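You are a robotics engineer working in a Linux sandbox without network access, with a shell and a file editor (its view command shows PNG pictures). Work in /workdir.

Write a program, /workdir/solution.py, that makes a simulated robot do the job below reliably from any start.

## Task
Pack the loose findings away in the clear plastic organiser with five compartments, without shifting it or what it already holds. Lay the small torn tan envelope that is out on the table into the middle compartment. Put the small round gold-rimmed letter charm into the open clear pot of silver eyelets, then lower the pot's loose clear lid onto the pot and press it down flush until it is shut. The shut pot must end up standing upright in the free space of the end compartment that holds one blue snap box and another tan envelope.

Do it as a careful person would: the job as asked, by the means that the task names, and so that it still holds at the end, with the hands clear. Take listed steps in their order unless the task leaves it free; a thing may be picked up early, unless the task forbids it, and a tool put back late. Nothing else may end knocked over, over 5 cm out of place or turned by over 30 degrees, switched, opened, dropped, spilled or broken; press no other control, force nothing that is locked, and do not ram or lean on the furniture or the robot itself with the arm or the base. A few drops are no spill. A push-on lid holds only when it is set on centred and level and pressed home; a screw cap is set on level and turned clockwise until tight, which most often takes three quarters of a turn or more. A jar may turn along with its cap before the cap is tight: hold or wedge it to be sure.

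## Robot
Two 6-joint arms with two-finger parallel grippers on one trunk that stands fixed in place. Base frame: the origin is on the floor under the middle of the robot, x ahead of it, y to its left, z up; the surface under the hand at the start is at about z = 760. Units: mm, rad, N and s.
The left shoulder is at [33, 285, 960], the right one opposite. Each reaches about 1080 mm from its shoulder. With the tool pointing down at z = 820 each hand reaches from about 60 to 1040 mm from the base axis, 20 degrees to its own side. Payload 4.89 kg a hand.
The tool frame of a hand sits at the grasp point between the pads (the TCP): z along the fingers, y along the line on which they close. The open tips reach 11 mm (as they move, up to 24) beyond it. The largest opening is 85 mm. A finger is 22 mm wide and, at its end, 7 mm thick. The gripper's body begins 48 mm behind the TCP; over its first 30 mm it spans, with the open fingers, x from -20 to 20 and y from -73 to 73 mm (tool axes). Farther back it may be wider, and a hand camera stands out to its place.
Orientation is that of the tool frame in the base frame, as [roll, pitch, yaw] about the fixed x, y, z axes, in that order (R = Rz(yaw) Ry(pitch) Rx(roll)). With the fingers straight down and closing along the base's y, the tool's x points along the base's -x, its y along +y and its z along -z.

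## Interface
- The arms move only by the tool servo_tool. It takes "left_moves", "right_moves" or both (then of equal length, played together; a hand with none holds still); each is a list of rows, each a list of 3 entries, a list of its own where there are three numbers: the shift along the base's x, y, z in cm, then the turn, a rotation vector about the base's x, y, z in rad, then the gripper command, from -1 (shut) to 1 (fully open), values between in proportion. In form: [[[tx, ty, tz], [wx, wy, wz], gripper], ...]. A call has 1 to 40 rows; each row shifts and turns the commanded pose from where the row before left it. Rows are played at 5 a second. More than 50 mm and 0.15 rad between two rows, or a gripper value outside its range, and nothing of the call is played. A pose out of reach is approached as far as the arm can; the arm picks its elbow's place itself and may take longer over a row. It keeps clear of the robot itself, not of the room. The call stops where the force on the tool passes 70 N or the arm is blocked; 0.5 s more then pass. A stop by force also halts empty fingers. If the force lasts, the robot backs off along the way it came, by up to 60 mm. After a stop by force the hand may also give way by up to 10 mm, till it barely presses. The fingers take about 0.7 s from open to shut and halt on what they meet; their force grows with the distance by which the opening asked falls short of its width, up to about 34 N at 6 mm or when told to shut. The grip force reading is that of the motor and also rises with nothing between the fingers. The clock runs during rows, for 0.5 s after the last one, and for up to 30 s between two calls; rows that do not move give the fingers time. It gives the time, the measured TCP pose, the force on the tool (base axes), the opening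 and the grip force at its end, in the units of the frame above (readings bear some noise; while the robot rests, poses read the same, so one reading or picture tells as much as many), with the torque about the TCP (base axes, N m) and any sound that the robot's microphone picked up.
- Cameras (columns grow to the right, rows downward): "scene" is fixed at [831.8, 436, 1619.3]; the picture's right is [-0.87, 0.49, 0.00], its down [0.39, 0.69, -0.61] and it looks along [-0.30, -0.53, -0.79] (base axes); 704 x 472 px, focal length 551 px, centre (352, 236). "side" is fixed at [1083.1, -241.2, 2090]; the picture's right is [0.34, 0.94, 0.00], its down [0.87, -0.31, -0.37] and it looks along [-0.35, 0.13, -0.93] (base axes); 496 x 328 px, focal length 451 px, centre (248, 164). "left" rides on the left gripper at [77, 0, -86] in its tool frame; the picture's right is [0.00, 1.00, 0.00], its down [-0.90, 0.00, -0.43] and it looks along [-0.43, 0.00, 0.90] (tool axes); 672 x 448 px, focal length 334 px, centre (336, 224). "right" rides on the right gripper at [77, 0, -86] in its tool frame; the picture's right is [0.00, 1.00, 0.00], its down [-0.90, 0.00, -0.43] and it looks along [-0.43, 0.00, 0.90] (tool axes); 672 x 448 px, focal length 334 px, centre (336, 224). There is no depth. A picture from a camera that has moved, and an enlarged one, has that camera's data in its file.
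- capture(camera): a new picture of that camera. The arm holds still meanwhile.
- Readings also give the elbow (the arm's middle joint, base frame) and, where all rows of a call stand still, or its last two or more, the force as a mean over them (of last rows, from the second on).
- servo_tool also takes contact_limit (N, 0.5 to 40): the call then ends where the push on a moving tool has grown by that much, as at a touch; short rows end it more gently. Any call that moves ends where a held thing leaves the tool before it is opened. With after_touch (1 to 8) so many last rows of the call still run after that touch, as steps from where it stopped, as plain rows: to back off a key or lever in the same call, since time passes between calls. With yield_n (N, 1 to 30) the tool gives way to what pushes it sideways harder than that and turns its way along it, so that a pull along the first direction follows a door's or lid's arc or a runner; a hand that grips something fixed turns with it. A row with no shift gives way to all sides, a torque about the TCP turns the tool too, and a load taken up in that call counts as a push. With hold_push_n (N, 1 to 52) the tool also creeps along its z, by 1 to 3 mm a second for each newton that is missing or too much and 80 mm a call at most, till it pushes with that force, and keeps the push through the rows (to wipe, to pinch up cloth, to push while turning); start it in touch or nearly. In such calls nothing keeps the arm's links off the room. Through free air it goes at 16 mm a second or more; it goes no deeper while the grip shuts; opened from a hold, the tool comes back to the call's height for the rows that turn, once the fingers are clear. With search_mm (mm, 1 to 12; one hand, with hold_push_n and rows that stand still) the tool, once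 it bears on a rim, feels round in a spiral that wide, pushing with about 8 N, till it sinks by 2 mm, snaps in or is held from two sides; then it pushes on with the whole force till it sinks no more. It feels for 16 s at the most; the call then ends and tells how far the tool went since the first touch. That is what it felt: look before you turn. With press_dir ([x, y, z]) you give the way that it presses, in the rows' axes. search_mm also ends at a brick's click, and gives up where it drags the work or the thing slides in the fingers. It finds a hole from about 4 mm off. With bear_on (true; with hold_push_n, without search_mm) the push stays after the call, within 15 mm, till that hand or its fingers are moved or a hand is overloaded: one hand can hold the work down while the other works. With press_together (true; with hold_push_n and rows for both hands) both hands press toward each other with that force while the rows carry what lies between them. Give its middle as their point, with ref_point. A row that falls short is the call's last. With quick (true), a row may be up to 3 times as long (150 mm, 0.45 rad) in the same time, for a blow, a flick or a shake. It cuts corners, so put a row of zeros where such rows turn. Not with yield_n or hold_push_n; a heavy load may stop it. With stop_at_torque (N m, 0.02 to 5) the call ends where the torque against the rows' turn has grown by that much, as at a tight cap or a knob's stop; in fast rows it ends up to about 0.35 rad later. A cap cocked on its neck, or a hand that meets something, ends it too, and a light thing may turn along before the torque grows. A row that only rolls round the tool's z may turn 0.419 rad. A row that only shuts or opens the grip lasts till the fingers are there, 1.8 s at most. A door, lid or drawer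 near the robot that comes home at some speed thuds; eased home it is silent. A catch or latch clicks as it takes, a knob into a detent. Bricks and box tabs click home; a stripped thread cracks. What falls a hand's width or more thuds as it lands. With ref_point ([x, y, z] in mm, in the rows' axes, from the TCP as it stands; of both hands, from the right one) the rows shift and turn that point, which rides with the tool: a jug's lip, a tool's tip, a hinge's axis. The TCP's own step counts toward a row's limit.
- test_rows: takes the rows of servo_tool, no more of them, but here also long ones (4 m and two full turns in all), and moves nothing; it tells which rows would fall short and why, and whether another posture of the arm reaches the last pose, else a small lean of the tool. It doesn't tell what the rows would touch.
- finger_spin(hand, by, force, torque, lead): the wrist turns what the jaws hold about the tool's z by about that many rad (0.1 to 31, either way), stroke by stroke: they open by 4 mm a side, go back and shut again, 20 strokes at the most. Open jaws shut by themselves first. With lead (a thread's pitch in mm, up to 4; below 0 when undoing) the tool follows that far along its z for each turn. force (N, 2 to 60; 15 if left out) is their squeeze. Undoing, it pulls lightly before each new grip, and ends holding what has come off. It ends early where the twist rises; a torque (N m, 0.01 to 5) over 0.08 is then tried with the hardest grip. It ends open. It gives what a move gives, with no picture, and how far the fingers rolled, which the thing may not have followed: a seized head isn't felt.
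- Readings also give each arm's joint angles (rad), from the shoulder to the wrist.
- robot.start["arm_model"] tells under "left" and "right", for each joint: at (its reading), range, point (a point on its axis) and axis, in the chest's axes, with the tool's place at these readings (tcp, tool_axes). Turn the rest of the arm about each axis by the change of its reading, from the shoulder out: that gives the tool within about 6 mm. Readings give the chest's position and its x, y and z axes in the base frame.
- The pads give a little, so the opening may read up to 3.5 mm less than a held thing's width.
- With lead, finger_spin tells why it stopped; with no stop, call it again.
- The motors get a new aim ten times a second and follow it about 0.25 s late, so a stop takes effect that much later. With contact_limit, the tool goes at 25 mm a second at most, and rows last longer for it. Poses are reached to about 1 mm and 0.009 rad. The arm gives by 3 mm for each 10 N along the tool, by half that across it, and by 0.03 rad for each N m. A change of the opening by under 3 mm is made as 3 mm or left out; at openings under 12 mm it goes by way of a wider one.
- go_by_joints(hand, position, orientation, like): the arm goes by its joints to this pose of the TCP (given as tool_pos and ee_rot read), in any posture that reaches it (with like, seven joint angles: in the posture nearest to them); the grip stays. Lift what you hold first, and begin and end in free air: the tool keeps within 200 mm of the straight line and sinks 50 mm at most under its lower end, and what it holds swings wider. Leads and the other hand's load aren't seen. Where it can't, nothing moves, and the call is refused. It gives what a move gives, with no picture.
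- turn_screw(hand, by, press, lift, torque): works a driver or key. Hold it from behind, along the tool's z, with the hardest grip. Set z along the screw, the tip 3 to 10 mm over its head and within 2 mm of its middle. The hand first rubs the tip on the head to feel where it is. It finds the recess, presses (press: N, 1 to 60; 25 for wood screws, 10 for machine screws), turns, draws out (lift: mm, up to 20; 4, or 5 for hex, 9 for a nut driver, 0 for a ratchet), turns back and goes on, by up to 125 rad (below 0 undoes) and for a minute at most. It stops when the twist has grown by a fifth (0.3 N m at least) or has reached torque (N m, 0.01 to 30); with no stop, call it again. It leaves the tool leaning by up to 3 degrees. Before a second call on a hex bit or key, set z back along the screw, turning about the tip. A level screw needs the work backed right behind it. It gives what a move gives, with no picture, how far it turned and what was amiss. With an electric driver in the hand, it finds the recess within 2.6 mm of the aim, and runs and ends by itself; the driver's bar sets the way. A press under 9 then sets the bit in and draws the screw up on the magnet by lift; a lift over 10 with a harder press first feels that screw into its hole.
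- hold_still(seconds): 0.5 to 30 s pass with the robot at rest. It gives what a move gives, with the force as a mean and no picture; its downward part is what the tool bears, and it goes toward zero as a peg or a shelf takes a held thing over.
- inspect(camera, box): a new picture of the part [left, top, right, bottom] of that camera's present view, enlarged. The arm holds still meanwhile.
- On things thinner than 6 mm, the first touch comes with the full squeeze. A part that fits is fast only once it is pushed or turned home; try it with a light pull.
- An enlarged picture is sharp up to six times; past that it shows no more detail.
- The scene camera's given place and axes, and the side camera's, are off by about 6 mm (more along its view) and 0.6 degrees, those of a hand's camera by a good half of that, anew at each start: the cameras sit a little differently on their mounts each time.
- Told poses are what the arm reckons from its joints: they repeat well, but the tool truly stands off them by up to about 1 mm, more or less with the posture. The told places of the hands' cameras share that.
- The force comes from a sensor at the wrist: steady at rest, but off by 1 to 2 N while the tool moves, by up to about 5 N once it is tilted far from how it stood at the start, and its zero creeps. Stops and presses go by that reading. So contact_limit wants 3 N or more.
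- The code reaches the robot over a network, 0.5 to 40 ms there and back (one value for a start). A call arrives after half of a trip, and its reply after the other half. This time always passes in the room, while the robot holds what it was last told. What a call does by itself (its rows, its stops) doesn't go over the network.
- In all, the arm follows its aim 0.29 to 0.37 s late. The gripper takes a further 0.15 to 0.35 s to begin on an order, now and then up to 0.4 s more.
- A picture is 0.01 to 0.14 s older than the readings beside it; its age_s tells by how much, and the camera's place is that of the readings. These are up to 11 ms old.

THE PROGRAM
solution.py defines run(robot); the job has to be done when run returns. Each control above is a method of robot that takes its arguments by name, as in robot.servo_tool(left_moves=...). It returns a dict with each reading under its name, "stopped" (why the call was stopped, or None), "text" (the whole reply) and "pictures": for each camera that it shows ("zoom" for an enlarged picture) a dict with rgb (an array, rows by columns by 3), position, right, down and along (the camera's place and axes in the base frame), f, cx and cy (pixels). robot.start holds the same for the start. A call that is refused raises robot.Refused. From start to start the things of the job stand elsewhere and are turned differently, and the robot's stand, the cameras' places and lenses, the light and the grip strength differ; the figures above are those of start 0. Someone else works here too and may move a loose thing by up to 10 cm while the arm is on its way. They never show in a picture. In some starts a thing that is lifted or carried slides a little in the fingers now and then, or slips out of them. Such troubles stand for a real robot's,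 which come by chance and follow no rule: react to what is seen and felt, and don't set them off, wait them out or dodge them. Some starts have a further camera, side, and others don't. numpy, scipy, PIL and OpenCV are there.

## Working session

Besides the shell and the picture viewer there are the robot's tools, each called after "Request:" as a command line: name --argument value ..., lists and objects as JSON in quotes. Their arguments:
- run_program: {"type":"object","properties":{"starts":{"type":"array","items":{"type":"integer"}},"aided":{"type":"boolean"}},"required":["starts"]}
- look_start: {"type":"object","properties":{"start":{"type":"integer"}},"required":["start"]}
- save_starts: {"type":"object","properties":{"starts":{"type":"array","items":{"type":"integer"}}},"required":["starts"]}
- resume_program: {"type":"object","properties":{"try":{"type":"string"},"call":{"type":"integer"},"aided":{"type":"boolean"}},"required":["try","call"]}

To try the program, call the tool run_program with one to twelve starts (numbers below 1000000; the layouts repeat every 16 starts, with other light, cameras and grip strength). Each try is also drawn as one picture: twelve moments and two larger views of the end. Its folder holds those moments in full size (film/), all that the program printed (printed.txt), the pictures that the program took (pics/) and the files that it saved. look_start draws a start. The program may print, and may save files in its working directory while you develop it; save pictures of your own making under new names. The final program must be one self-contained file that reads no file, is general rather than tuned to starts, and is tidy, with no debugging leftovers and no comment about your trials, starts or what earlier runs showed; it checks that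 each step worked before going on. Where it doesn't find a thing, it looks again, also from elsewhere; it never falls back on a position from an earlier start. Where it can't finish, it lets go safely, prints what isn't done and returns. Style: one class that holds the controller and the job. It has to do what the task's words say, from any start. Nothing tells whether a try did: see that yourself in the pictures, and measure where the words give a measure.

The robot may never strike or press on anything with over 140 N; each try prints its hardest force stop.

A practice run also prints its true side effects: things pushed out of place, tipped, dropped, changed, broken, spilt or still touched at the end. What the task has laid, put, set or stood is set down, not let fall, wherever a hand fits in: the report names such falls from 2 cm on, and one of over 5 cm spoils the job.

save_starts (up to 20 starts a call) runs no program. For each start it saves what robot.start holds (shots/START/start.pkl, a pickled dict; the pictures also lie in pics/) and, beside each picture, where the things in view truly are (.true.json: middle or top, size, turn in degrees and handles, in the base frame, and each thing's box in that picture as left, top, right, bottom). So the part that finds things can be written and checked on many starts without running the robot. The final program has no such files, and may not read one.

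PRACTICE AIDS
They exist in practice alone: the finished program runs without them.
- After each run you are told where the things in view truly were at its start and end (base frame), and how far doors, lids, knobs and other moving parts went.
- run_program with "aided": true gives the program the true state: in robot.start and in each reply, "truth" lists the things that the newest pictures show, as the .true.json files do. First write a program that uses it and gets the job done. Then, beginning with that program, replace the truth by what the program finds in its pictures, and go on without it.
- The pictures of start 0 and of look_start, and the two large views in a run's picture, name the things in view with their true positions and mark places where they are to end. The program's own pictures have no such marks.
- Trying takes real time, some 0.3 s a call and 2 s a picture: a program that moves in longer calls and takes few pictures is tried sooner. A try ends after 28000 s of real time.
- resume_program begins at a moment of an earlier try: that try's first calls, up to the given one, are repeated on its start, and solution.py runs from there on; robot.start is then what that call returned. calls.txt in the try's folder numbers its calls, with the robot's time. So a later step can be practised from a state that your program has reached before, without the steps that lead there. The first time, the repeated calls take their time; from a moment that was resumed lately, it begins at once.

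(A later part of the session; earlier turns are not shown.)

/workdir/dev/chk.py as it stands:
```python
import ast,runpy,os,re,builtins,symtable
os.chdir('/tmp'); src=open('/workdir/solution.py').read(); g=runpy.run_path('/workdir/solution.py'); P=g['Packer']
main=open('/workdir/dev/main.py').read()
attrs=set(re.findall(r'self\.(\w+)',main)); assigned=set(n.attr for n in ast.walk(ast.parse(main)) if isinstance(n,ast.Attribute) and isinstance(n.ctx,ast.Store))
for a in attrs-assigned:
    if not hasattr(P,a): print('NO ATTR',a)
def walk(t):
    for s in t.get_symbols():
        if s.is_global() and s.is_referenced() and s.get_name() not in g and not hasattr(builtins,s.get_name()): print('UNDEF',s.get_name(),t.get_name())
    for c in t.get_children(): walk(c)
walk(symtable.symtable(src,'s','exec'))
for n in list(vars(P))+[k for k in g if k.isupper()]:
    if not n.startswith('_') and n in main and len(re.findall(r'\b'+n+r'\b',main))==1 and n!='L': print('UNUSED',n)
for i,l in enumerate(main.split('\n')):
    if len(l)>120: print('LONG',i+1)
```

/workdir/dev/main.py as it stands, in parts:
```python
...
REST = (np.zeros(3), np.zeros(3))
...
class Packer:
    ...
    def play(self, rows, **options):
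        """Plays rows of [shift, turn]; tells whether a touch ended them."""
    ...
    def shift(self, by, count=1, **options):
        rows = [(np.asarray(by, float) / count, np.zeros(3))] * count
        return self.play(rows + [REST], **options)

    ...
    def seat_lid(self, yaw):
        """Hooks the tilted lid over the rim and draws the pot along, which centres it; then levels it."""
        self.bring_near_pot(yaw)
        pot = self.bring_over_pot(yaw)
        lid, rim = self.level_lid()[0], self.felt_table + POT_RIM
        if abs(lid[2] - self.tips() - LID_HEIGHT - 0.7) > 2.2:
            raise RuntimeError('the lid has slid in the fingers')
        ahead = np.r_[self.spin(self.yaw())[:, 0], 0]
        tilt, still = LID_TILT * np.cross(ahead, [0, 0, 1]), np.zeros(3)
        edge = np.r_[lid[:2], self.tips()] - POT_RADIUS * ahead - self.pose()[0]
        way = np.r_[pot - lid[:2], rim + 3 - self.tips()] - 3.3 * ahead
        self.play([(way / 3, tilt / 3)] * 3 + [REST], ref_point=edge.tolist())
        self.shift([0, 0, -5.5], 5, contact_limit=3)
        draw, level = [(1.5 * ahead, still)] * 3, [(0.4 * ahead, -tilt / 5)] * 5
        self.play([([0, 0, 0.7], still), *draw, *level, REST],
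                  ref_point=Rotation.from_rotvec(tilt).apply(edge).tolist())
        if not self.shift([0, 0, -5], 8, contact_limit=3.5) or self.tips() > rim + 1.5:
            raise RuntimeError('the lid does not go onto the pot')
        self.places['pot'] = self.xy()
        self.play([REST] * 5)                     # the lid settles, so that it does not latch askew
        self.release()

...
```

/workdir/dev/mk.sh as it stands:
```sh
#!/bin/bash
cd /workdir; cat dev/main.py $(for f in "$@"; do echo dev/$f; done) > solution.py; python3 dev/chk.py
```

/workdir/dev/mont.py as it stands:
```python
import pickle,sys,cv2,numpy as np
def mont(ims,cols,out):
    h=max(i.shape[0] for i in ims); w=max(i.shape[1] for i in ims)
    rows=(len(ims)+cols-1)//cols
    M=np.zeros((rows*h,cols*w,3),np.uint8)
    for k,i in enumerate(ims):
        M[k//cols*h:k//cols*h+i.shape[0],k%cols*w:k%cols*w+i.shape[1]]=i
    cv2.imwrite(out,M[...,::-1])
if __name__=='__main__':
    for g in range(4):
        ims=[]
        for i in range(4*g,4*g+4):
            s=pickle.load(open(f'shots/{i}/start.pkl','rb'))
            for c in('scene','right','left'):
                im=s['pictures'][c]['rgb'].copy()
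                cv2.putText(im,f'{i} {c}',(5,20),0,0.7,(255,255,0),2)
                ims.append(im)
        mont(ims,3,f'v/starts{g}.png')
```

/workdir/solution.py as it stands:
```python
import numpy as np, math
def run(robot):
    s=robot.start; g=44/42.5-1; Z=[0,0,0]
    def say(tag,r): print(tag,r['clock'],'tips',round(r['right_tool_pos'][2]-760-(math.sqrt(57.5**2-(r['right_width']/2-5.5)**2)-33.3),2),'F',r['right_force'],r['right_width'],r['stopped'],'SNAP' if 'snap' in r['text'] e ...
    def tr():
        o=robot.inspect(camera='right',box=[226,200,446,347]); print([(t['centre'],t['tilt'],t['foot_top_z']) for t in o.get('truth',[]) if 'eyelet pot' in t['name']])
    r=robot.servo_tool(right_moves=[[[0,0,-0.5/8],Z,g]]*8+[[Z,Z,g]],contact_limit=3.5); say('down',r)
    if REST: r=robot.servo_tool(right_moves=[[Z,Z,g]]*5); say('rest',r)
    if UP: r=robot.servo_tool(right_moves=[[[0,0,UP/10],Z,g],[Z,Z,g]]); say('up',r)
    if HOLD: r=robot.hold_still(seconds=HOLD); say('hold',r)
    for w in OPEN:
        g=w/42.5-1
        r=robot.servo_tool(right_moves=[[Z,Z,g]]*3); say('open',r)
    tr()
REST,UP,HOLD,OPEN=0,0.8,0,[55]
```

Request:
resume_program --try "067_start154" --call 132 --aided true

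```text
start 154: the program ran to its end; ended at 251 s after 4 calls; force stops 0; side effects: none; picture: runs/069_start154/film.png
truly, at the start (base frame, mm): torn envelope middle [600.0, 350.0, 765.0], turned -121.0 degrees; organiser third bay top [848.0, 99.0, 762.0], turned -90.0 degrees; letter charm middle [815.0, -83.0, 761.0], turned -112.0 degrees; eyelet pot middle [589.0, -313.0, 773.0], turned -18.0 degrees; organiser fifth bay top [848.0, -9.0, 762.0], turned -90.0 degrees; gem jar lid middle [779.0, 153.0, 782.0], turned -90.0 degrees; brass button middle [786.0, 225.0, 774.0], turned -70.0 degrees; navy button middle [787.0, 211.0, 774.0], turned -70.0 degrees; eyelet pot lid middle [653.0, 20.0, 762.0], turned -90.0 degrees; purple gem jar middle [792.0, 153.0, 782.0], turned -90.0 degrees; green button middle [799.0, 232.0, 774.0], turned -70.0 degrees; brad box middle [800.0, 212.0, 767.0], turned -90.0 degrees; maroon button middle [810.0, 231.0, 774.0], turned -70.0 degrees; cream button middle [811.0, 212.0, 774.0], turned -70.0 degrees; topaz gem jar middle [812.0, 153.0, 782.0], turned -90.0 degrees; black button middle [821.0, 231.0, 773.0], turned -70.0 degrees
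truly, at the end (base frame, mm): torn envelope middle [836.0, 99.0, 769.0], turned -89.0 degrees; organiser third bay top [848.0, 99.0, 762.0], turned -90.0 degrees; letter charm middle [590.0, -312.0, 775.0], turned -102.0 degrees; eyelet pot middle [592.0, -312.0, 773.0], turned -17.0 degrees; organiser fifth bay top [848.0, -9.0, 762.0], turned -90.0 degrees; eyelet pot lid middle [595.0, -312.0, 787.0], turned -92.0 degrees; setting mat middle [830.0, -235.0, 761.0], turned -89.0 degrees; eyelet dish middle [850.0, -430.0, 772.0], turned -90.0 degrees; blue leather blank middle [985.0, -308.0, 761.0], turned -59.0 degrees; pewter flower snap box middle [855.0, -12.0, 773.0], turned -90.0 degrees; sorting dish middle [985.0, -430.0, 772.0], turned -90.0 degrees; gold star snap box middle [807.0, 45.0, 773.0], turned -91.0 degrees; red leather blank middle [999.0, -234.0, 761.0], turned -98.0 degrees; tan leather blank middle [985.0, -175.0, 761.0], turned -77.0 degrees; bead scale middle [850.0, -660.0, 769.0], turned -90.0 degrees; moonstone envelope middle [899.0, -11.0, 777.0], turned -90.0 degrees
down 248.1 tips 24.96 F [0.0, -0.3, 1.1] 48.0 stopped in row 5 (right hand): the force on the tool changed by as much as was asked; the commanded pose now lies on the row's line, as far along as the tool got 
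up 249.2 tips 25.46 F [-0.3, -0.3, 0.1] 48.0 None 
open 250.9 tips 26.81 F [-0.1, -0.3, 0.2] 54.7 None 
[([592.0, -312.0, 773.0], 0, [760.0, 787.0]), ([595.0, -312.0, 787.0], 0, [785.0, 790.0])]
```

```bash
cd /workdir && awk '$2>246 && $2<262' runs/067_start132/calls.txt
```

```text
142 247.9 s servo_tool
143 247.9 s inspect
144 248.0 s inspect
145 250.1 s servo_tool
146 252.0 s servo_tool
147 254.6 s servo_tool
148 255.9 s servo_tool
149 257.6 s servo_tool
150 259.2 s servo_tool
151 260.7 s servo_tool
152 261.9 s servo_tool
153 261.9 s inspect
```

Request:
resume_program --try "067_start132" --call 147 --aided true

```text
start 132: the program ran to its end; ended at 259 s after 4 calls; force stops 0; side effects: none; picture: runs/070_start132/film.png
truly, at the start (base frame, mm): torn envelope middle [543.0, 198.0, 765.0], turned -150.0 degrees; organiser third bay top [748.0, 99.0, 762.0], turned -90.0 degrees; letter charm middle [610.0, -116.0, 761.0], turned 41.0 degrees; eyelet pot middle [535.0, -336.0, 773.0], turned 47.0 degrees; organiser fifth bay top [748.0, -9.0, 762.0], turned -90.0 degrees; gem jar lid middle [679.0, 153.0, 782.0], turned -90.0 degrees; purple gem jar middle [692.0, 153.0, 782.0], turned -90.0 degrees; navy button middle [687.0, 211.0, 774.0], turned -70.0 degrees; brass button middle [686.0, 225.0, 774.0], turned -70.0 degrees; topaz gem jar middle [712.0, 153.0, 782.0], turned -90.0 degrees; eyelet pot lid middle [553.0, 20.0, 762.0], turned -90.0 degrees; brad box middle [700.0, 212.0, 767.0], turned -90.0 degrees; cream button middle [711.0, 212.0, 774.0], turned -70.0 degrees; maroon button middle [710.0, 231.0, 774.0], turned -70.0 degrees; amber gem jar middle [732.0, 153.0, 782.0], turned -90.0 degrees; black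 button middle [721.0, 231.0, 773.0], turned -70.0 degrees
truly, at the end (base frame, mm): torn envelope middle [736.0, 98.0, 769.0], turned -89.0 degrees; organiser third bay top [748.0, 99.0, 762.0], turned -90.0 degrees; letter charm middle [536.0, -337.0, 774.0], turned 55.0 degrees; eyelet pot middle [538.0, -336.0, 773.0], turned 47.0 degrees; organiser fifth bay top [748.0, -9.0, 762.0], turned -90.0 degrees; eyelet pot lid middle [541.0, -336.0, 787.0], turned -92.0 degrees; setting mat middle [730.0, -235.0, 761.0], turned -89.0 degrees; eyelet dish middle [750.0, -430.0, 772.0], turned -90.0 degrees; blue leather blank middle [885.0, -308.0, 761.0], turned -59.0 degrees; sorting dish middle [885.0, -430.0, 772.0], turned -90.0 degrees; red leather blank middle [899.0, -234.0, 761.0], turned -98.0 degrees; tan leather blank middle [885.0, -175.0, 761.0], turned -77.0 degrees; pewter flower snap box middle [755.0, -12.0, 773.0], turned -90.0 degrees; bead scale middle [750.0, -660.0, 769.0], turned -90.0 degrees; bead scale tare button middle [664.0, -715.0, 779.0], slid to -0.0 (shut 0.0, open 2.0); gold star snap box middle [707.0, 45.0, 773.0], turned -91.0 degrees
truly, parts that move: yellow setter grip slides from 0 (shut) to 40 (open) mm: -0 at the start, -0 to -0 on the way, -0 at the end; organiser lid turns from 0 (shut) to 144 (open) degrees: 144.1 at the start, 144.1 to 144.1 on the way, 144.1 at the end; red setter grip slides from 0 (shut) to 40 (open) mm: -0 at the start, -0 to -0 on the way, -0 at the end; teal setter grip slides from 0 (shut) to 40 (open) mm: -0 at the start, -0 to -0 on the way, -0 at the end; bead scale tare button slides from 0 (shut) to 2 (open) mm: -0 at the start, -0 to -0 on the way, -0 at the end
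down 255.9 tips 25.26 F [-1.1, 0.2, 0.5] 48.0 stopped in row 4 (right hand): the force on the tool changed by as much as was asked; the commanded pose now lies on the row's line, as far along as the tool got 
up 257.0 tips 26.26 F [-0.9, -0.2, 0.0] 48.0 None 
open 258.6 tips 27.72 F [-0.7, -0.5, 0.2] 55.2 None 
[([538.0, -336.0, 773.0], 0, [760.0, 787.0]), ([541.0, -336.0, 787.0], 0, [785.0, 790.0])]
```

```bash
cd /workdir && python3 - <<'EOF'
p='dev/main.py'; s=open(p).read()
a="        self.play([REST] * 5)                     # the lid settles, so that it does not latch askew\n"
b="        self.shift([0, 0, 0.8])                   # no weight on the lid, which is to latch under the press\n"
assert s.count(a)==1
open(p,'w').write(s.replace(a,b))
EOF
dev/mk.sh; cp dev/main.py dev/m10.py; awk 'length>110' solution.py | wc -l; cmp solution.py dev/main.py && echo same
```

```text
0
same
```

Request:
run_program --starts '[158,159,160,161,162,163,164,165,166,167,168,169]'

```text
start 158: the program ran to its end; ended at 307 s after 174 calls; force stops 0; side effects: none; picture: runs/071_start158/film.png
truly, at the start (base frame, mm): torn envelope middle [715.0, 331.0, 765.0], turned -165.0 degrees; organiser third bay top [798.0, 99.0, 762.0], turned -90.0 degrees; letter charm middle [621.0, -172.0, 761.0], turned -3.0 degrees; eyelet pot middle [485.0, -260.0, 773.0], turned -25.0 degrees; organiser fifth bay top [798.0, -9.0, 762.0], turned -90.0 degrees; setting mat middle [780.0, -235.0, 761.0], turned -89.0 degrees; eyelet dish middle [800.0, -430.0, 772.0], turned -90.0 degrees; gem jar lid middle [729.0, 153.0, 782.0], turned -90.0 degrees; eyelet pot lid middle [603.0, 20.0, 762.0], turned -90.0 degrees; purple gem jar middle [742.0, 153.0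, 782.0], turned -90.0 degrees; navy button middle [737.0, 211.0, 774.0], turned -70.0 degrees; brass button middle [736.0, 225.0, 774.0], turned -70.0 degrees; green button middle [749.0, 232.0, 774.0], turned -70.0 degrees; blue leather blank middle [935.0, -308.0, 761.0], turned -59.0 degrees; topaz gem jar middle [762.0, 153.0, 782.0], turned -90.0 degrees; brad box middle [750.0, 212.0, 767.0], turned -90.0 degrees
truly, at the end (base frame, mm): torn envelope middle [786.0, 99.0, 769.0], turned -89.0 degrees; organiser third bay top [798.0, 99.0, 762.0], turned -90.0 degrees; letter charm middle [743.0, -6.0, 776.0], turned -3.0 degrees; eyelet pot middle [746.0, -10.0, 775.0], turned -49.0 degrees; organiser fifth bay top [798.0, -9.0, 762.0], turned -90.0 degrees
truly, parts that move: yellow setter grip slides from 0 (shut) to 40 (open) mm: -0 at the start, -0 to -0 on the way, -0 at the end; teal setter grip slides from 0 (shut) to 40 (open) mm: -0 at the start, -0 to -0 on the way, -0 at the end; red setter grip slides from 0 (shut) to 40 (open) mm: -0 at the start, -0 to -0 on the way, -0 at the end; organiser lid turns from 0 (shut) to 144 (open) degrees: 144.1 at the start, 144.1 to 144.1 on the way, 144.1 at the end; press lever turns from -48 (shut) to 1 (open) degrees: -48 at the start, -48 to -48 on the way, -48 at the end
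All is packed.

start 159: the program ran to its end; ended at 336 s after 187 calls; force stops 0; side effects: none; picture: runs/071_start159/film.png
truly, at the start (base frame, mm): torn envelope middle [544.0, 99.0, 765.0], turned 133.0 degrees; organiser third bay top [748.0, 99.0, 762.0], turned -90.0 degrees; letter charm middle [498.0, -359.0, 761.0], turned -93.0 degrees; eyelet pot middle [413.0, -111.0, 773.0], turned 25.0 degrees; organiser fifth bay top [748.0, -9.0, 762.0], turned -90.0 degrees; gem jar lid middle [679.0, 153.0, 782.0], turned -90.0 degrees; brass button middle [686.0, 225.0, 774.0], turned -70.0 degrees; purple gem jar middle [692.0, 153.0, 782.0], turned -90.0 degrees; brad box middle [700.0, 212.0, 767.0], turned -90.0 degrees; maroon button middle [710.0, 231.0, 774.0], turned -70.0 degrees; cream button middle [711.0, 212.0, 774.0], turned -70.0 degrees; topaz gem jar middle [712.0, 153.0, 782.0], turned -90.0 degrees; black button middle [721.0, 231.0, 773.0], turned -70.0 degrees; eyelet pot lid middle [553.0, 20.0, 762.0], turned -90.0 degrees; amber gem jar middle [732.0, 153.0, 782.0], turned -90.0 degrees; eyelet dish middle [750.0, -430.0, 772.0], turned -90.0 degrees
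truly, at the end (base frame, mm): torn envelope middle [734.0, 102.0, 769.0], turned 93.0 degrees; organiser third bay top [748.0, 99.0, 762.0], turned -90.0 degrees; letter charm middle [694.0, -11.0, 776.0], turned -88.0 degrees; eyelet pot middle [696.0, -10.0, 775.0], turned 24.0 degrees; organiser fifth bay top [748.0, -9.0, 762.0], turned -90.0 degrees
truly, parts that move: yellow setter grip slides from 0 (shut) to 40 (open) mm: -0 at the start, -0 to -0 on the way, -0 at the end; organiser lid turns from 0 (shut) to 144 (open) degrees: 144.1 at the start, 144.1 to 144.1 on the way, 144.1 at the end; red setter grip slides from 0 (shut) to 40 (open) mm: -0 at the start, -0 to -0 on the way, -0 at the end; teal setter grip slides from 0 (shut) to 40 (open) mm: -0 at the start, -0 to -0 on the way, -0 at the end; bead scale tare button slides from 0 (shut) to 2 (open) mm: -0 at the start, -0 to -0 on the way, -0 at the end
lay the envelope into the middle compartment: the fingers missed the envelope
All is packed.

start 160: the program ran to its end; ended at 305 s after 172 calls; force stops 0; side effects: none; picture: runs/071_start160/film.png
truly, at the start (base frame, mm): torn envelope middle [640.0, 207.0, 765.0], turned -179.0 degrees; organiser third bay top [848.0, 49.0, 762.0], turned -90.0 degrees; letter charm middle [665.0, -416.0, 761.0], turned 137.0 degrees; eyelet pot middle [651.0, -109.0, 773.0], turned 40.0 degrees; organiser fifth bay top [848.0, -59.0, 762.0], turned -90.0 degrees; eyelet pot lid middle [653.0, -30.0, 762.0], turned -90.0 degrees; gem jar lid middle [779.0, 103.0, 782.0], turned -90.0 degrees; jet button middle [778.0, 183.0, 773.0], turned -70.0 degrees; setting mat middle [830.0, -285.0, 761.0], turned -89.0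 degrees; brass button middle [786.0, 175.0, 774.0], turned -70.0 degrees; navy button middle [787.0, 161.0, 774.0], turned -70.0 degrees; purple gem jar middle [792.0, 103.0, 782.0], turned -90.0 degrees; green button middle [799.0, 182.0, 774.0], turned -70.0 degrees; brad box middle [799.0, 162.0, 767.0], turned -90.0 degrees; topaz gem jar middle [812.0, 103.0, 782.0], turned -90.0 degrees; cream button middle [811.0, 162.0, 774.0], turned -70.0 degrees
truly, at the end (base frame, mm): torn envelope middle [835.0, 48.0, 769.0], turned -89.0 degrees; organiser third bay top [848.0, 49.0, 762.0], turned -90.0 degrees; letter charm middle [794.0, -61.0, 776.0], turned 141.0 degrees; eyelet pot middle [796.0, -60.0, 775.0], turned 41.0 degrees; organiser fifth bay top [848.0, -59.0, 762.0], turned -90.0 degrees
truly, parts that move: yellow setter grip slides from 0 (shut) to 40 (open) mm: -0 at the start, -0 to -0 on the way, -0 at the end; organiser lid turns from 0 (shut) to 144 (open) degrees: 144.1 at the start, 144.1 to 144.1 on the way, 144.1 at the end
All is packed.

start 161: the program ran to its end; ended at 307 s after 172 calls; force stops 0; side effects: none; picture: runs/071_start161/film.png
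truly, at the start (base frame, mm): torn envelope middle [489.0, 112.0, 765.0], turned -169.0 degrees; organiser third bay top [798.0, 99.0, 762.0], turned -90.0 degrees; letter charm middle [458.0, -351.0, 761.0], turned 69.0 degrees; eyelet pot middle [669.0, -41.0, 773.0], turned -94.0 degrees; organiser fifth bay top [798.0, -9.0, 762.0], turned -90.0 degrees; eyelet dish middle [800.0, -430.0, 772.0], turned -90.0 degrees; setting mat middle [780.0, -235.0, 761.0], turned -89.0 degrees; sorting dish middle [935.0, -430.0, 772.0], turned -90.0 degrees; blue leather blank middle [935.0, -308.0, 761.0], turned -59.0 degrees; gem jar lid middle [729.0, 153.0, 782.0], turned -90.0 degrees; purple gem jar middle [742.0, 153.0, 782.0], turned -90.0 degrees; eyelet pot lid middle [603.0, 20.0, 762.0], turned -90.0 degrees; maroon button middle [760.0, 231.0, 774.0], turned -70.0 degrees; brad box middle [750.0, 212.0, 767.0], turned -90.0 degrees; cream button middle [761.0, 212.0, 774.0], turned -70.0 degrees; topaz gem jar middle [762.0, 153.0, 782.0], turned -90.0 degrees
truly, at the end (base frame, mm): torn envelope middle [786.0, 98.0, 769.0], turned -90.0 degrees; organiser third bay top [798.0, 99.0, 762.0], turned -90.0 degrees; letter charm middle [742.0, -12.0, 775.0], turned 59.0 degrees; eyelet pot middle [745.0, -9.0, 775.0], turned -97.0 degrees; organiser fifth bay top [798.0, -9.0, 762.0], turned -90.0 degrees
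truly, parts that move: yellow setter grip slides from 0 (shut) to 40 (open) mm: -0 at the start, -0 to -0 on the way, -0 at the end; teal setter grip slides from 0 (shut) to 40 (open) mm: -0 at the start, -0 to -0 on the way, -0 at the end; red setter grip slides from 0 (shut) to 40 (open) mm: -0 at the start, -0 to -0 on the way, -0 at the end; organiser lid turns from 0 (shut) to 144 (open) degrees: 144.1 at the start, 144.1 to 144.1 on the way, 144.1 at the end; bead scale tare button slides from 0 (shut) to 2 (open) mm: -0 at the start, -0 to -0 on the way, -0 at the end
put the charm into the pot: the charm slipped out of the fingers
All is packed.

start 162: the program ran to its end; ended at 305 s after 175 calls; force stops 0; side effects: none; picture: runs/071_start162/film.png
truly, at the start (base frame, mm): torn envelope middle [482.0, 39.0, 765.0], turned 165.0 degrees; organiser third bay top [748.0, 49.0, 762.0], turned -90.0 degrees; letter charm middle [437.0, -176.0, 761.0], turned 97.0 degrees; eyelet pot middle [415.0, -224.0, 773.0], turned 90.0 degrees; organiser fifth bay top [748.0, -59.0, 762.0], turned -90.0 degrees; gem jar lid middle [679.0, 103.0, 782.0], turned -90.0 degrees; purple gem jar middle [692.0, 103.0, 782.0], turned -90.0 degrees; topaz gem jar middle [712.0, 103.0, 782.0], turned -90.0 degrees; brass button middle [686.0, 175.0, 774.0], turned -70.0 degrees; eyelet pot lid middle [553.0, -30.0, 762.0], turned -90.0 degrees; green button middle [699.0, 182.0, 774.0], turned -70.0 degrees; cream button middle [711.0, 162.0, 774.0], turned -70.0 degrees; amber gem jar middle [732.0, 103.0, 782.0], turned -90.0 degrees; brad box middle [699.0, 162.0, 767.0], turned -90.0 degrees; maroon button middle [710.0, 182.0, 774.0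], turned -70.0 degrees; ribbon slide middle [707.0, 48.0, 763.0], turned -90.0 degrees
truly, at the end (base frame, mm): torn envelope middle [733.0, 52.0, 769.0], turned 92.0 degrees; organiser third bay top [748.0, 49.0, 762.0], turned -90.0 degrees; letter charm middle [696.0, -61.0, 776.0], turned 108.0 degrees; eyelet pot middle [695.0, -59.0, 775.0], turned 86.0 degrees; organiser fifth bay top [748.0, -59.0, 762.0], turned -90.0 degrees; press lever middle [801.0, 540.0, 902.0], turned to -48.0 degrees (shut -48.0, open 1.0)
truly, parts that move: press lever turns from -48 (shut) to 1 (open) degrees: -48 at the start, -48 to -48 on the way, -48 at the end; yellow setter grip slides from 0 (shut) to 40 (open) mm: -0 at the start, -0 to -0 on the way, -0 at the end; organiser lid turns from 0 (shut) to 144 (open) degrees: 144.1 at the start, 144.1 to 144.1 on the way, 144.1 at the end; red setter grip slides from 0 (shut) to 40 (open) mm: -0 at the start, -0 to -0 on the way, -0 at the end; teal setter grip slides from 0 (shut) to 40 (open) mm: -0 at the start, -0 to -0 on the way, -0 at the end
All is packed.

start 163: the program ran to its end; ended at 334 s after 193 calls; force stops 0; side effects: none; picture: runs/071_start163/film.png
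truly, at the start (base frame, mm): torn envelope middle [685.0, 340.0, 765.0], turned -30.0 degrees; organiser third bay top [798.0, 149.0, 762.0], turned -90.0 degrees; letter charm middle [590.0, -232.0, 761.0], turned 22.0 degrees; eyelet pot middle [498.0, 41.0, 773.0], turned -109.0 degrees; organiser fifth bay top [798.0, 41.0, 762.0], turned -90.0 degrees; gem jar lid middle [729.0, 203.0, 782.0], turned -90.0 degrees; brass button middle [736.0, 275.0, 774.0], turned -70.0 degrees; navy button middle [737.0, 261.0, 774.0], turned -70.0 degrees; purple gem jar middle [742.0, 203.0, 782.0], turned -90.0 degrees; brad box middle [750.0, 262.0, 767.0], turned -90.0 degrees; eyelet pot lid middle [603.0, 70.0, 762.0], turned -90.0 degrees; cream button middle [761.0, 262.0, 774.0], turned -70.0 degrees; maroon button middle [760.0, 281.0, 774.0], turned -70.0 degrees; topaz gem jar middle [762.0, 203.0, 782.0], turned -90.0 degrees; black button middle [771.0, 281.0, 773.0], turned -70.0 degrees; amber gem jar middle [782.0, 203.0, 782.0], turned -90.0 degrees
truly, at the end (base frame, mm): torn envelope middle [786.0, 148.0, 769.0], turned -88.0 degrees; organiser third bay top [798.0, 149.0, 762.0], turned -90.0 degrees; letter charm middle [746.0, 42.0, 776.0], turned 42.0 degrees; eyelet pot middle [746.0, 41.0, 775.0], turned -111.0 degrees; organiser fifth bay top [797.0, 41.0, 762.0], turned -90.0 degrees
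truly, parts that move: teal setter grip slides from 0 (shut) to 40 (open) mm: -0 at the start, -0 to -0 on the way, -0 at the end; yellow setter grip slides from 0 (shut) to 40 (open) mm: -0 at the start, -0 to -0 on the way, -0 at the end; organiser lid turns from 0 (shut) to 144 (open) degrees: 144.1 at the start, 144.1 to 144.1 on the way, 144.1 at the end
lay the envelope into the middle compartment: the fingers missed the envelope
All is packed.

start 164: the program ran to its end; ended at 316 s after 176 calls; force stops 0; side effects: none; picture: runs/071_start164/film.png
truly, at the start (base frame, mm): torn envelope middle [543.0, 198.0, 765.0], turned -150.0 degrees; organiser third bay top [748.0, 99.0, 762.0], turned -90.0 degrees; letter charm middle [610.0, -116.0, 761.0], turned 41.0 degrees; eyelet pot middle [535.0, -336.0, 773.0], turned 47.0 degrees; organiser fifth bay top [748.0, -9.0, 762.0], turned -90.0 degrees; gem jar lid middle [679.0, 153.0, 782.0], turned -90.0 degrees; eyelet pot lid middle [553.0, 20.0, 762.0], turned -90.0 degrees; purple gem jar middle [692.0, 153.0, 782.0], turned -90.0 degrees; topaz gem jar middle [712.0, 153.0, 782.0], turned -90.0 degrees; gold star snap box middle [707.0, 45.0, 773.0], turned -91.0 degrees; navy button middle [687.0, 211.0, 774.0], turned -70.0 degrees; ribbon slide middle [707.0, 98.0, 763.0], turned -90.0 degrees; brass button middle [686.0, 225.0, 774.0], turned -70.0 degrees; amber gem jar middle [732.0, 153.0, 782.0], turned -90.0 degrees; cream button middle [711.0, 212.0, 774.0], turned -70.0 degrees; brad box middle [699.0, 212.0, 767.0], turned -90.0 degrees
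truly, at the end (base frame, mm): torn envelope middle [733.0, 100.0, 769.0], turned -88.0 degrees; organiser third bay top [748.0, 99.0, 762.0], turned -90.0 degrees; letter charm middle [695.0, -8.0, 776.0], turned 51.0 degrees; eyelet pot middle [696.0, -8.0, 775.0], turned 45.0 degrees; organiser fifth bay top [748.0, -9.0, 762.0], turned -90.0 degrees
truly, parts that move: yellow setter grip slides from 0 (shut) to 40 (open) mm: -0 at the start, -0 to -0 on the way, -0 at the end; organiser lid turns from 0 (shut) to 144 (open) degrees: 144.1 at the start, 144.1 to 144.1 on the way, 144.1 at the end; red setter grip slides from 0 (shut) to 40 (open) mm: -0 at the start, -0 to -0 on the way, -0 at the end; teal setter grip slides from 0 (shut) to 40 (open) mm: -0 at the start, -0 to -0 on the way, -0 at the end; bead scale tare button slides from 0 (shut) to 2 (open) mm: -0 at the start, -0 to -0 on the way, -0 at the end
lay the envelope into the middle compartment: the envelope slipped out of the fingers
All is packed.

start 165: the program ran to its end; ended at 424 s after 241 calls; force stops 0; side effects: none; picture: runs/071_start165/film.png
truly, at the start (base frame, mm): torn envelope middle [508.0, -14.0, 765.0], turned -141.0 degrees; organiser third bay top [798.0, 49.0, 762.0], turned -90.0 degrees; letter charm middle [483.0, -156.0, 761.0], turned 131.0 degrees; eyelet pot middle [656.0, -310.0, 773.0], turned 14.0 degrees; organiser fifth bay top [798.0, -59.0, 762.0], turned -90.0 degrees; gem jar lid middle [729.0, 103.0, 782.0], turned -90.0 degrees; brass button middle [736.0, 175.0, 774.0], turned -70.0 degrees; navy button middle [737.0, 161.0, 774.0], turned -70.0 degrees; purple gem jar middle [742.0, 103.0, 782.0], turned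 -90.0 degrees; green button middle [749.0, 182.0, 774.0], turned -70.0 degrees; eyelet pot lid middle [603.0, -30.0, 762.0], turned -90.0 degrees; maroon button middle [760.0, 182.0, 774.0], turned -70.0 degrees; brad box middle [749.0, 162.0, 767.0], turned -90.0 degrees; cream button middle [761.0, 162.0, 774.0], turned -70.0 degrees; eyelet dish middle [800.0, -480.0, 772.0], turned -90.0 degrees; topaz gem jar middle [762.0, 103.0, 782.0], turned -90.0 degrees
truly, at the end (base frame, mm): torn envelope middle [785.0, 49.0, 769.0], turned -89.0 degrees; organiser third bay top [798.0, 49.0, 762.0], turned -90.0 degrees; letter charm middle [742.0, -60.0, 776.0], turned 134.0 degrees; eyelet pot middle [745.0, -59.0, 775.0], turned 14.0 degrees; organiser fifth bay top [798.0, -59.0, 762.0], turned -90.0 degrees
truly, parts that move: yellow setter grip slides from 0 (shut) to 40 (open) mm: -0 at the start, -0 to -0 on the way, -0 at the end; organiser lid turns from 0 (shut) to 144 (open) degrees: 144.1 at the start, 144.1 to 144.1 on the way, 144.1 at the end; red setter grip slides from 0 (shut) to 40 (open) mm: -0 at the start, -0 to -0 on the way, -0 at the end; teal setter grip slides from 0 (shut) to 40 (open) mm: -0 at the start, -0 to -0 on the way, -0 at the end
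lay the envelope into the middle compartment: the envelope slipped out of the fingers
lay the envelope into the middle compartment: the fingers missed the envelope
lay the envelope into the middle compartment: no bare table was felt beside the envelope
stand the pot in the end compartment: the pot has slid in the fingers
All is packed.

start 166: the program ran to its end; ended at 311 s after 179 calls; force stops 0; side effects: torn envelope was let fall 4 cm into its place; picture: runs/071_start166/film.png
truly, at the start (base frame, mm): torn envelope middle [511.0, -13.0, 765.0], turned 55.0 degrees; organiser third bay top [798.0, 49.0, 762.0], turned -90.0 degrees; letter charm middle [540.0, -158.0, 761.0], turned -100.0 degrees; eyelet pot middle [508.0, -216.0, 773.0], turned 123.0 degrees; organiser fifth bay top [798.0, -59.0, 762.0], turned -90.0 degrees; brass button middle [736.0, 175.0, 774.0], turned -70.0 degrees; navy button middle [737.0, 161.0, 774.0], turned -70.0 degrees; green button middle [749.0, 182.0, 774.0], turned -70.0 degrees; maroon button middle [760.0, 181.0, 774.0], turned -70.0 degrees; gem jar lid middle [729.0, 103.0, 782.0], turned -90.0 degrees; cream button middle [761.0, 162.0, 774.0], turned -70.0 degrees; black button middle [771.0, 181.0, 773.0], turned -70.0 degrees; brad box middle [749.0, 162.0, 767.0], turned -90.0 degrees; purple gem jar middle [742.0, 103.0, 782.0], turned -90.0 degrees; topaz gem jar middle [762.0, 103.0, 782.0], turned -90.0 degrees; amber gem jar middle [782.0, 103.0, 782.0], turned -90.0 degrees
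truly, at the end (base frame, mm): torn envelope middle [752.0, 55.0, 769.0], turned 113.0 degrees; organiser third bay top [798.0, 49.0, 762.0], turned -90.0 degrees; letter charm middle [744.0, -63.0, 776.0], turned -94.0 degrees; eyelet pot middle [746.0, -60.0, 775.0], turned 122.0 degrees; organiser fifth bay top [798.0, -59.0, 762.0], turned -90.0 degrees
truly, parts that move: yellow setter grip slides from 0 (shut) to 40 (open) mm: -0 at the start, -0 to -0 on the way, -0 at the end; organiser lid turns from 0 (shut) to 144 (open) degrees: 144.1 at the start, 144.1 to 144.1 on the way, 144.1 at the end; red setter grip slides from 0 (shut) to 40 (open) mm: -0 at the start, -0 to -0 on the way, -0 at the end; teal setter grip slides from 0 (shut) to 40 (open) mm: -0 at the start, -0 to -0 on the way, -0 at the end
lay the envelope into the middle compartment: the envelope slipped out of the fingers
All is packed.

start 167: the program ran to its end; ended at 321 s after 179 calls; force stops 0; side effects: none; picture: runs/071_start167/film.png
truly, at the start (base frame, mm): torn envelope middle [661.0, 336.0, 765.0], turned -26.0 degrees; organiser third bay top [798.0, 99.0, 762.0], turned -90.0 degrees; letter charm middle [639.0, -279.0, 761.0], turned -29.0 degrees; eyelet pot middle [452.0, 35.0, 773.0], turned -31.0 degrees; organiser fifth bay top [798.0, -9.0, 762.0], turned -90.0 degrees; eyelet pot lid middle [603.0, 20.0, 762.0], turned -90.0 degrees; setting mat middle [780.0, -235.0, 761.0], turned -89.0 degrees; gold star snap box middle [757.0, 45.0, 773.0], turned -91.0 degrees; pewter flower snap box middle [805.0, -12.0, 773.0], turned -90.0 degrees; gem jar lid middle [729.0, 153.0, 782.0], turned -90.0 degrees; brass button middle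 [736.0, 225.0, 774.0], turned -70.0 degrees; navy button middle [737.0, 211.0, 774.0], turned -70.0 degrees; purple gem jar middle [742.0, 153.0, 782.0], turned -90.0 degrees; ribbon slide middle [757.0, 98.0, 763.0], turned -90.0 degrees; maroon button middle [760.0, 231.0, 774.0], turned -70.0 degrees; brad box middle [750.0, 212.0, 767.0], turned -90.0 degrees
truly, at the end (base frame, mm): torn envelope middle [787.0, 98.0, 769.0], turned -89.0 degrees; organiser third bay top [798.0, 99.0, 762.0], turned -90.0 degrees; letter charm middle [742.0, -5.0, 777.0], turned -10.0 degrees; eyelet pot middle [746.0, -8.0, 775.0], turned -33.0 degrees; organiser fifth bay top [798.0, -9.0, 762.0], turned -90.0 degrees
truly, parts that move: yellow setter grip slides from 0 (shut) to 40 (open) mm: -0 at the start, -0 to -0 on the way, -0 at the end; teal setter grip slides from 0 (shut) to 40 (open) mm: -0 at the start, -0 to -0 on the way, -0 at the end; red setter grip slides from 0 (shut) to 40 (open) mm: -0 at the start, -0 to -0 on the way, -0 at the end; organiser lid turns from 0 (shut) to 144 (open) degrees: 144.1 at the start, 144.1 to 144.1 on the way, 144.1 at the end
All is packed.

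start 168: the program ran to its end; ended at 330 s after 190 calls; force stops 0; side effects: none; picture: runs/071_start168/film.png
truly, at the start (base frame, mm): torn envelope middle [529.0, 208.0, 765.0], turned 44.0 degrees; organiser third bay top [848.0, 99.0, 762.0], turned -90.0 degrees; letter charm middle [518.0, -346.0, 761.0], turned -103.0 degrees; eyelet pot middle [504.0, -19.0, 773.0], turned -177.0 degrees; organiser fifth bay top [848.0, -9.0, 762.0], turned -90.0 degrees; setting mat middle [830.0, -235.0, 761.0], turned -89.0 degrees; eyelet dish middle [850.0, -430.0, 772.0], turned -90.0 degrees; eyelet pot lid middle [653.0, 20.0, 762.0], turned -90.0 degrees; gem jar lid middle [779.0, 153.0, 782.0], turned -90.0 degrees; brass button middle [786.0, 225.0, 774.0], turned -70.0 degrees; navy button middle [787.0, 211.0, 774.0], turned -70.0 degrees; purple gem jar middle [792.0, 153.0, 782.0], turned -90.0 degrees; brad box middle [800.0, 212.0, 767.0], turned -90.0 degrees; maroon button middle [810.0, 231.0, 774.0], turned -70.0 degrees; cream button middle [811.0, 212.0, 774.0], turned -70.0 degrees; topaz gem jar middle [812.0, 153.0, 782.0], turned -90.0 degrees
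truly, at the end (base frame, mm): torn envelope middle [831.0, 98.0, 769.0], turned 89.0 degrees; organiser third bay top [848.0, 99.0, 762.0], turned -90.0 degrees; letter charm middle [797.0, -8.0, 776.0], turned -108.0 degrees; eyelet pot middle [795.0, -8.0, 775.0], turned -179.0 degrees; organiser fifth bay top [848.0, -9.0, 762.0], turned -90.0 degrees
truly, parts that move: teal setter grip slides from 0 (shut) to 40 (open) mm: -0 at the start, -0 to -0 on the way, -0 at the end; yellow setter grip slides from 0 (shut) to 40 (open) mm: -0 at the start, -0 to -0 on the way, -0 at the end; bead scale tare button slides from 0 (shut) to 2 (open) mm: -0 at the start, -0 to -0 on the way, -0 at the end; organiser lid turns from 0 (shut) to 144 (open) degrees: 144.1 at the start, 144.1 to 144.1 on the way, 144.1 at the end
lay the envelope into the middle compartment: the fingers missed the envelope
All is packed.

start 169: the program ran to its end; ended at 343 s after 189 calls; force stops 0; side effects: none; picture: runs/071_start169/film.png
truly, at the start (base frame, mm): torn envelope middle [476.0, 288.0, 765.0], turned 126.0 degrees; organiser third bay top [748.0, 49.0, 762.0], turned -90.0 degrees; letter charm middle [670.0, -426.0, 761.0], turned -4.0 degrees; eyelet pot middle [444.0, -255.0, 773.0], turned -60.0 degrees; organiser fifth bay top [748.0, -59.0, 762.0], turned -90.0 degrees; eyelet dish middle [750.0, -480.0, 772.0], turned -90.0 degrees; setting mat middle [730.0, -285.0, 761.0], turned -88.0 degrees; gem jar lid middle [679.0, 103.0, 782.0], turned -90.0 degrees; navy button middle [687.0, 161.0, 774.0], turned -70.0 degrees; brass button middle [686.0, 175.0, 774.0], turned -70.0 degrees; purple gem jar middle [692.0, 103.0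, 782.0], turned -90.0 degrees; green button middle [699.0, 182.0, 774.0], turned -70.0 degrees; topaz gem jar middle [712.0, 103.0, 782.0], turned -90.0 degrees; cream button middle [711.0, 162.0, 774.0], turned -70.0 degrees; maroon button middle [710.0, 182.0, 774.0], turned -70.0 degrees; brad box middle [699.0, 162.0, 767.0], turned -90.0 degrees
truly, at the end (base frame, mm): torn envelope middle [734.0, 51.0, 769.0], turned 92.0 degrees; organiser third bay top [748.0, 49.0, 762.0], turned -90.0 degrees; letter charm middle [694.0, -57.0, 777.0], turned 4.0 degrees; eyelet pot middle [696.0, -60.0, 775.0], turned -63.0 degrees; organiser fifth bay top [748.0, -59.0, 762.0], turned -90.0 degrees; press lever middle [801.0, 540.0, 902.0], turned to -48.0 degrees (shut -48.0, open 1.0)
truly, parts that move: bead scale tare button slides from 0 (shut) to 2 (open) mm: -0 at the start, -0 to -0 on the way, -0 at the end; press lever turns from -48 (shut) to 1 (open) degrees: -48 at the start, -48 to -48 on the way, -48 at the end; yellow setter grip slides from 0 (shut) to 40 (open) mm: -0 at the start, -0 to -0 on the way, -0 at the end; organiser lid turns from 0 (shut) to 144 (open) degrees: 144.1 at the start, 144.1 to 144.1 on the way, 144.1 at the end; red setter grip slides from 0 (shut) to 40 (open) mm: -0 at the start, -0 to -0 on the way, -0 at the end; teal setter grip slides from 0 (shut) to 40 (open) mm: -0 at the start, -0 to -0 on the way, -0 at the end
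lay the envelope into the middle compartment: the fingers missed the envelope
All is packed.
```

View /workdir/runs/071_start166/film.png

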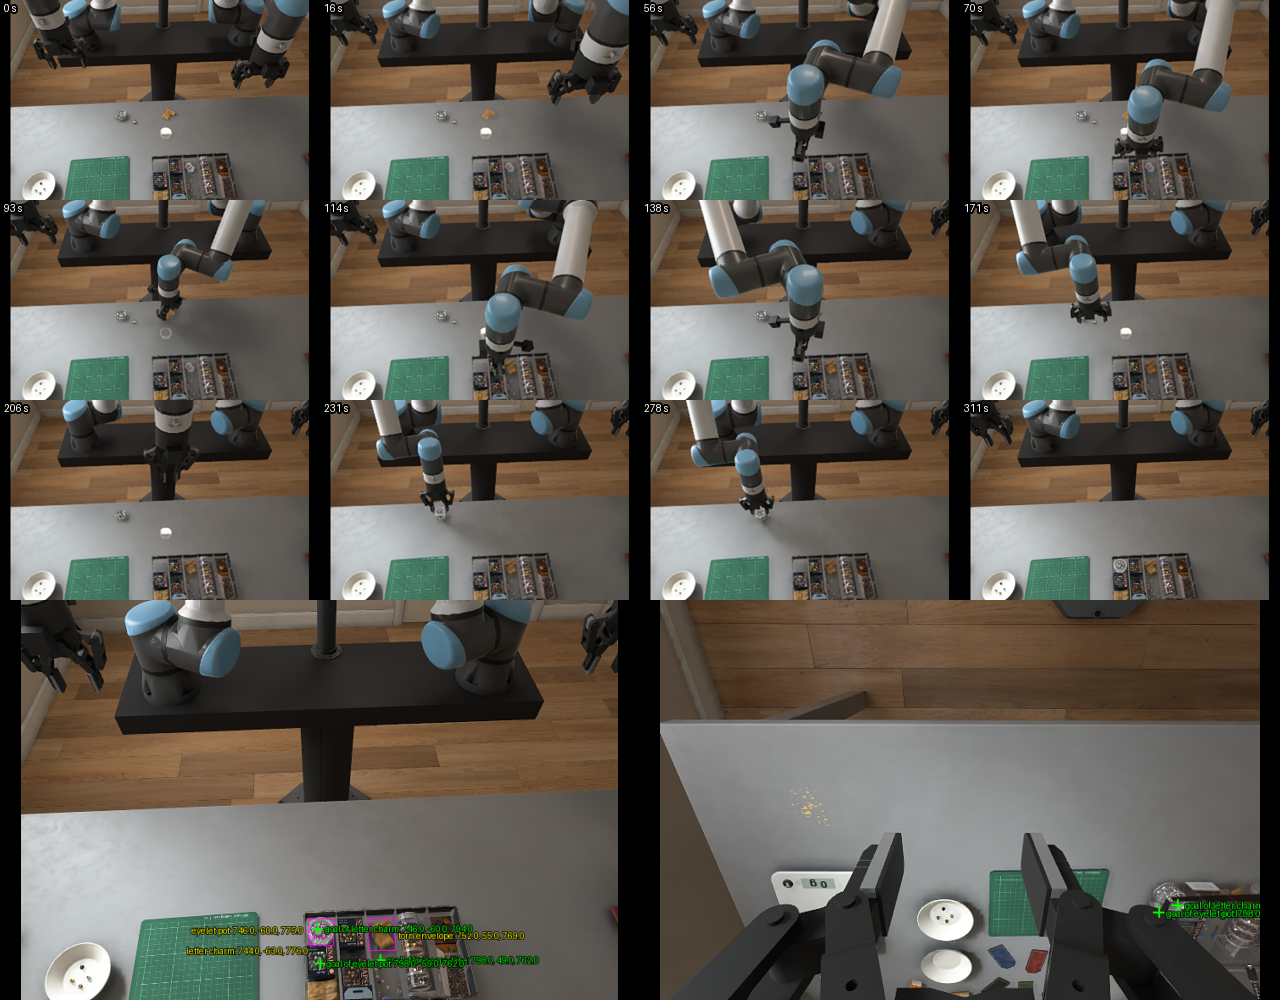

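```bash
cd /workdir; cat dev/show.py; cat dev/boxshift.py; for s in 158 166; do ls runs/071_start$s/pics | grep png | tail -4; done; ls runs/071_start158
```

```text
import sys,pickle,cv2,numpy as np
sys.path.insert(0,'dev')
from mont import mont
# usage: show.py out cols scale files...
out,cols,sc=sys.argv[1],int(sys.argv[2]),float(sys.argv[3])
ims=[]
for f in sys.argv[4:]:
    im=pickle.load(open(f,'rb'))['rgb'] if f.endswith('.pkl') else cv2.imread(f)[...,::-1]
    im=cv2.resize(np.ascontiguousarray(im),None,fx=sc,fy=sc,interpolation=cv2.INTER_AREA if sc<1 else cv2.INTER_CUBIC)
    cv2.putText(im,'/'.join(f.split('/')[-3:])[-34:].replace('pics/',''),(3,12),0,0.4,(255,255,0),1)
    ims.append(im)
mont(ims,cols,out)
import sys,json,glob,cv2,numpy as np
sys.path.insert(0,'dev')
from mont import mont
def load(f):
    j=json.load(open(f[:-4]+'.json')); j=j.get('camera',j) if isinstance(j.get('camera'),dict) else j
    return j,cv2.imread(f)[...,::-1]
def plan(f,c,z,half=(60,45),s=5):
    j,im=load(f); R=np.stack([j['right'],j['down'],j['along']],1)
    g=np.stack(np.meshgrid(np.arange(-half[0],half[0],1/s)+c[0],np.arange(-half[1],half[1],1/s)+c[1],indexing='ij'),-1)
    p=(np.dstack([g,np.full(g.shape[:2],z)])-j['position'])@R
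    px=(p[...,:2]/p[...,2:]*j['f']+[j['cx']-.5,j['cy']-.5]).astype(np.float32)
    o=cv2.remap(np.ascontiguousarray(im),px,None,cv2.INTER_LINEAR)
    for k in range(0,o.shape[0],10*s): o[k,:25]=(255,255,0)
    return o
ims=[]
for a in sys.argv[1:]:
    d,x,y=a.split(','); F=sorted(glob.glob(f'runs/{d}/pics/*zoom.png'))
    ims+=[plan(F[-7],(float(x)-25,float(y)+15),783.4),plan(F[-1],(float(x)-25,float(y)+15),783.4)]
mont(ims,4,'/tmp/a.png')
180_zoom.png
191_zoom.png
194_zoom.png
202_zoom.png
175_zoom.png
186_zoom.png
189_zoom.png
206_zoom.png
calls.txt
film
film.png
pics
printed.txt
solution.py
```

```bash
cd /workdir && python3 dev/show.py /tmp/a.png 4 0.5 $(for s in $(seq 158 169); do ls runs/071_start$s/pics/*zoom.png | tail -1; done)
```

```text
(no output)
```

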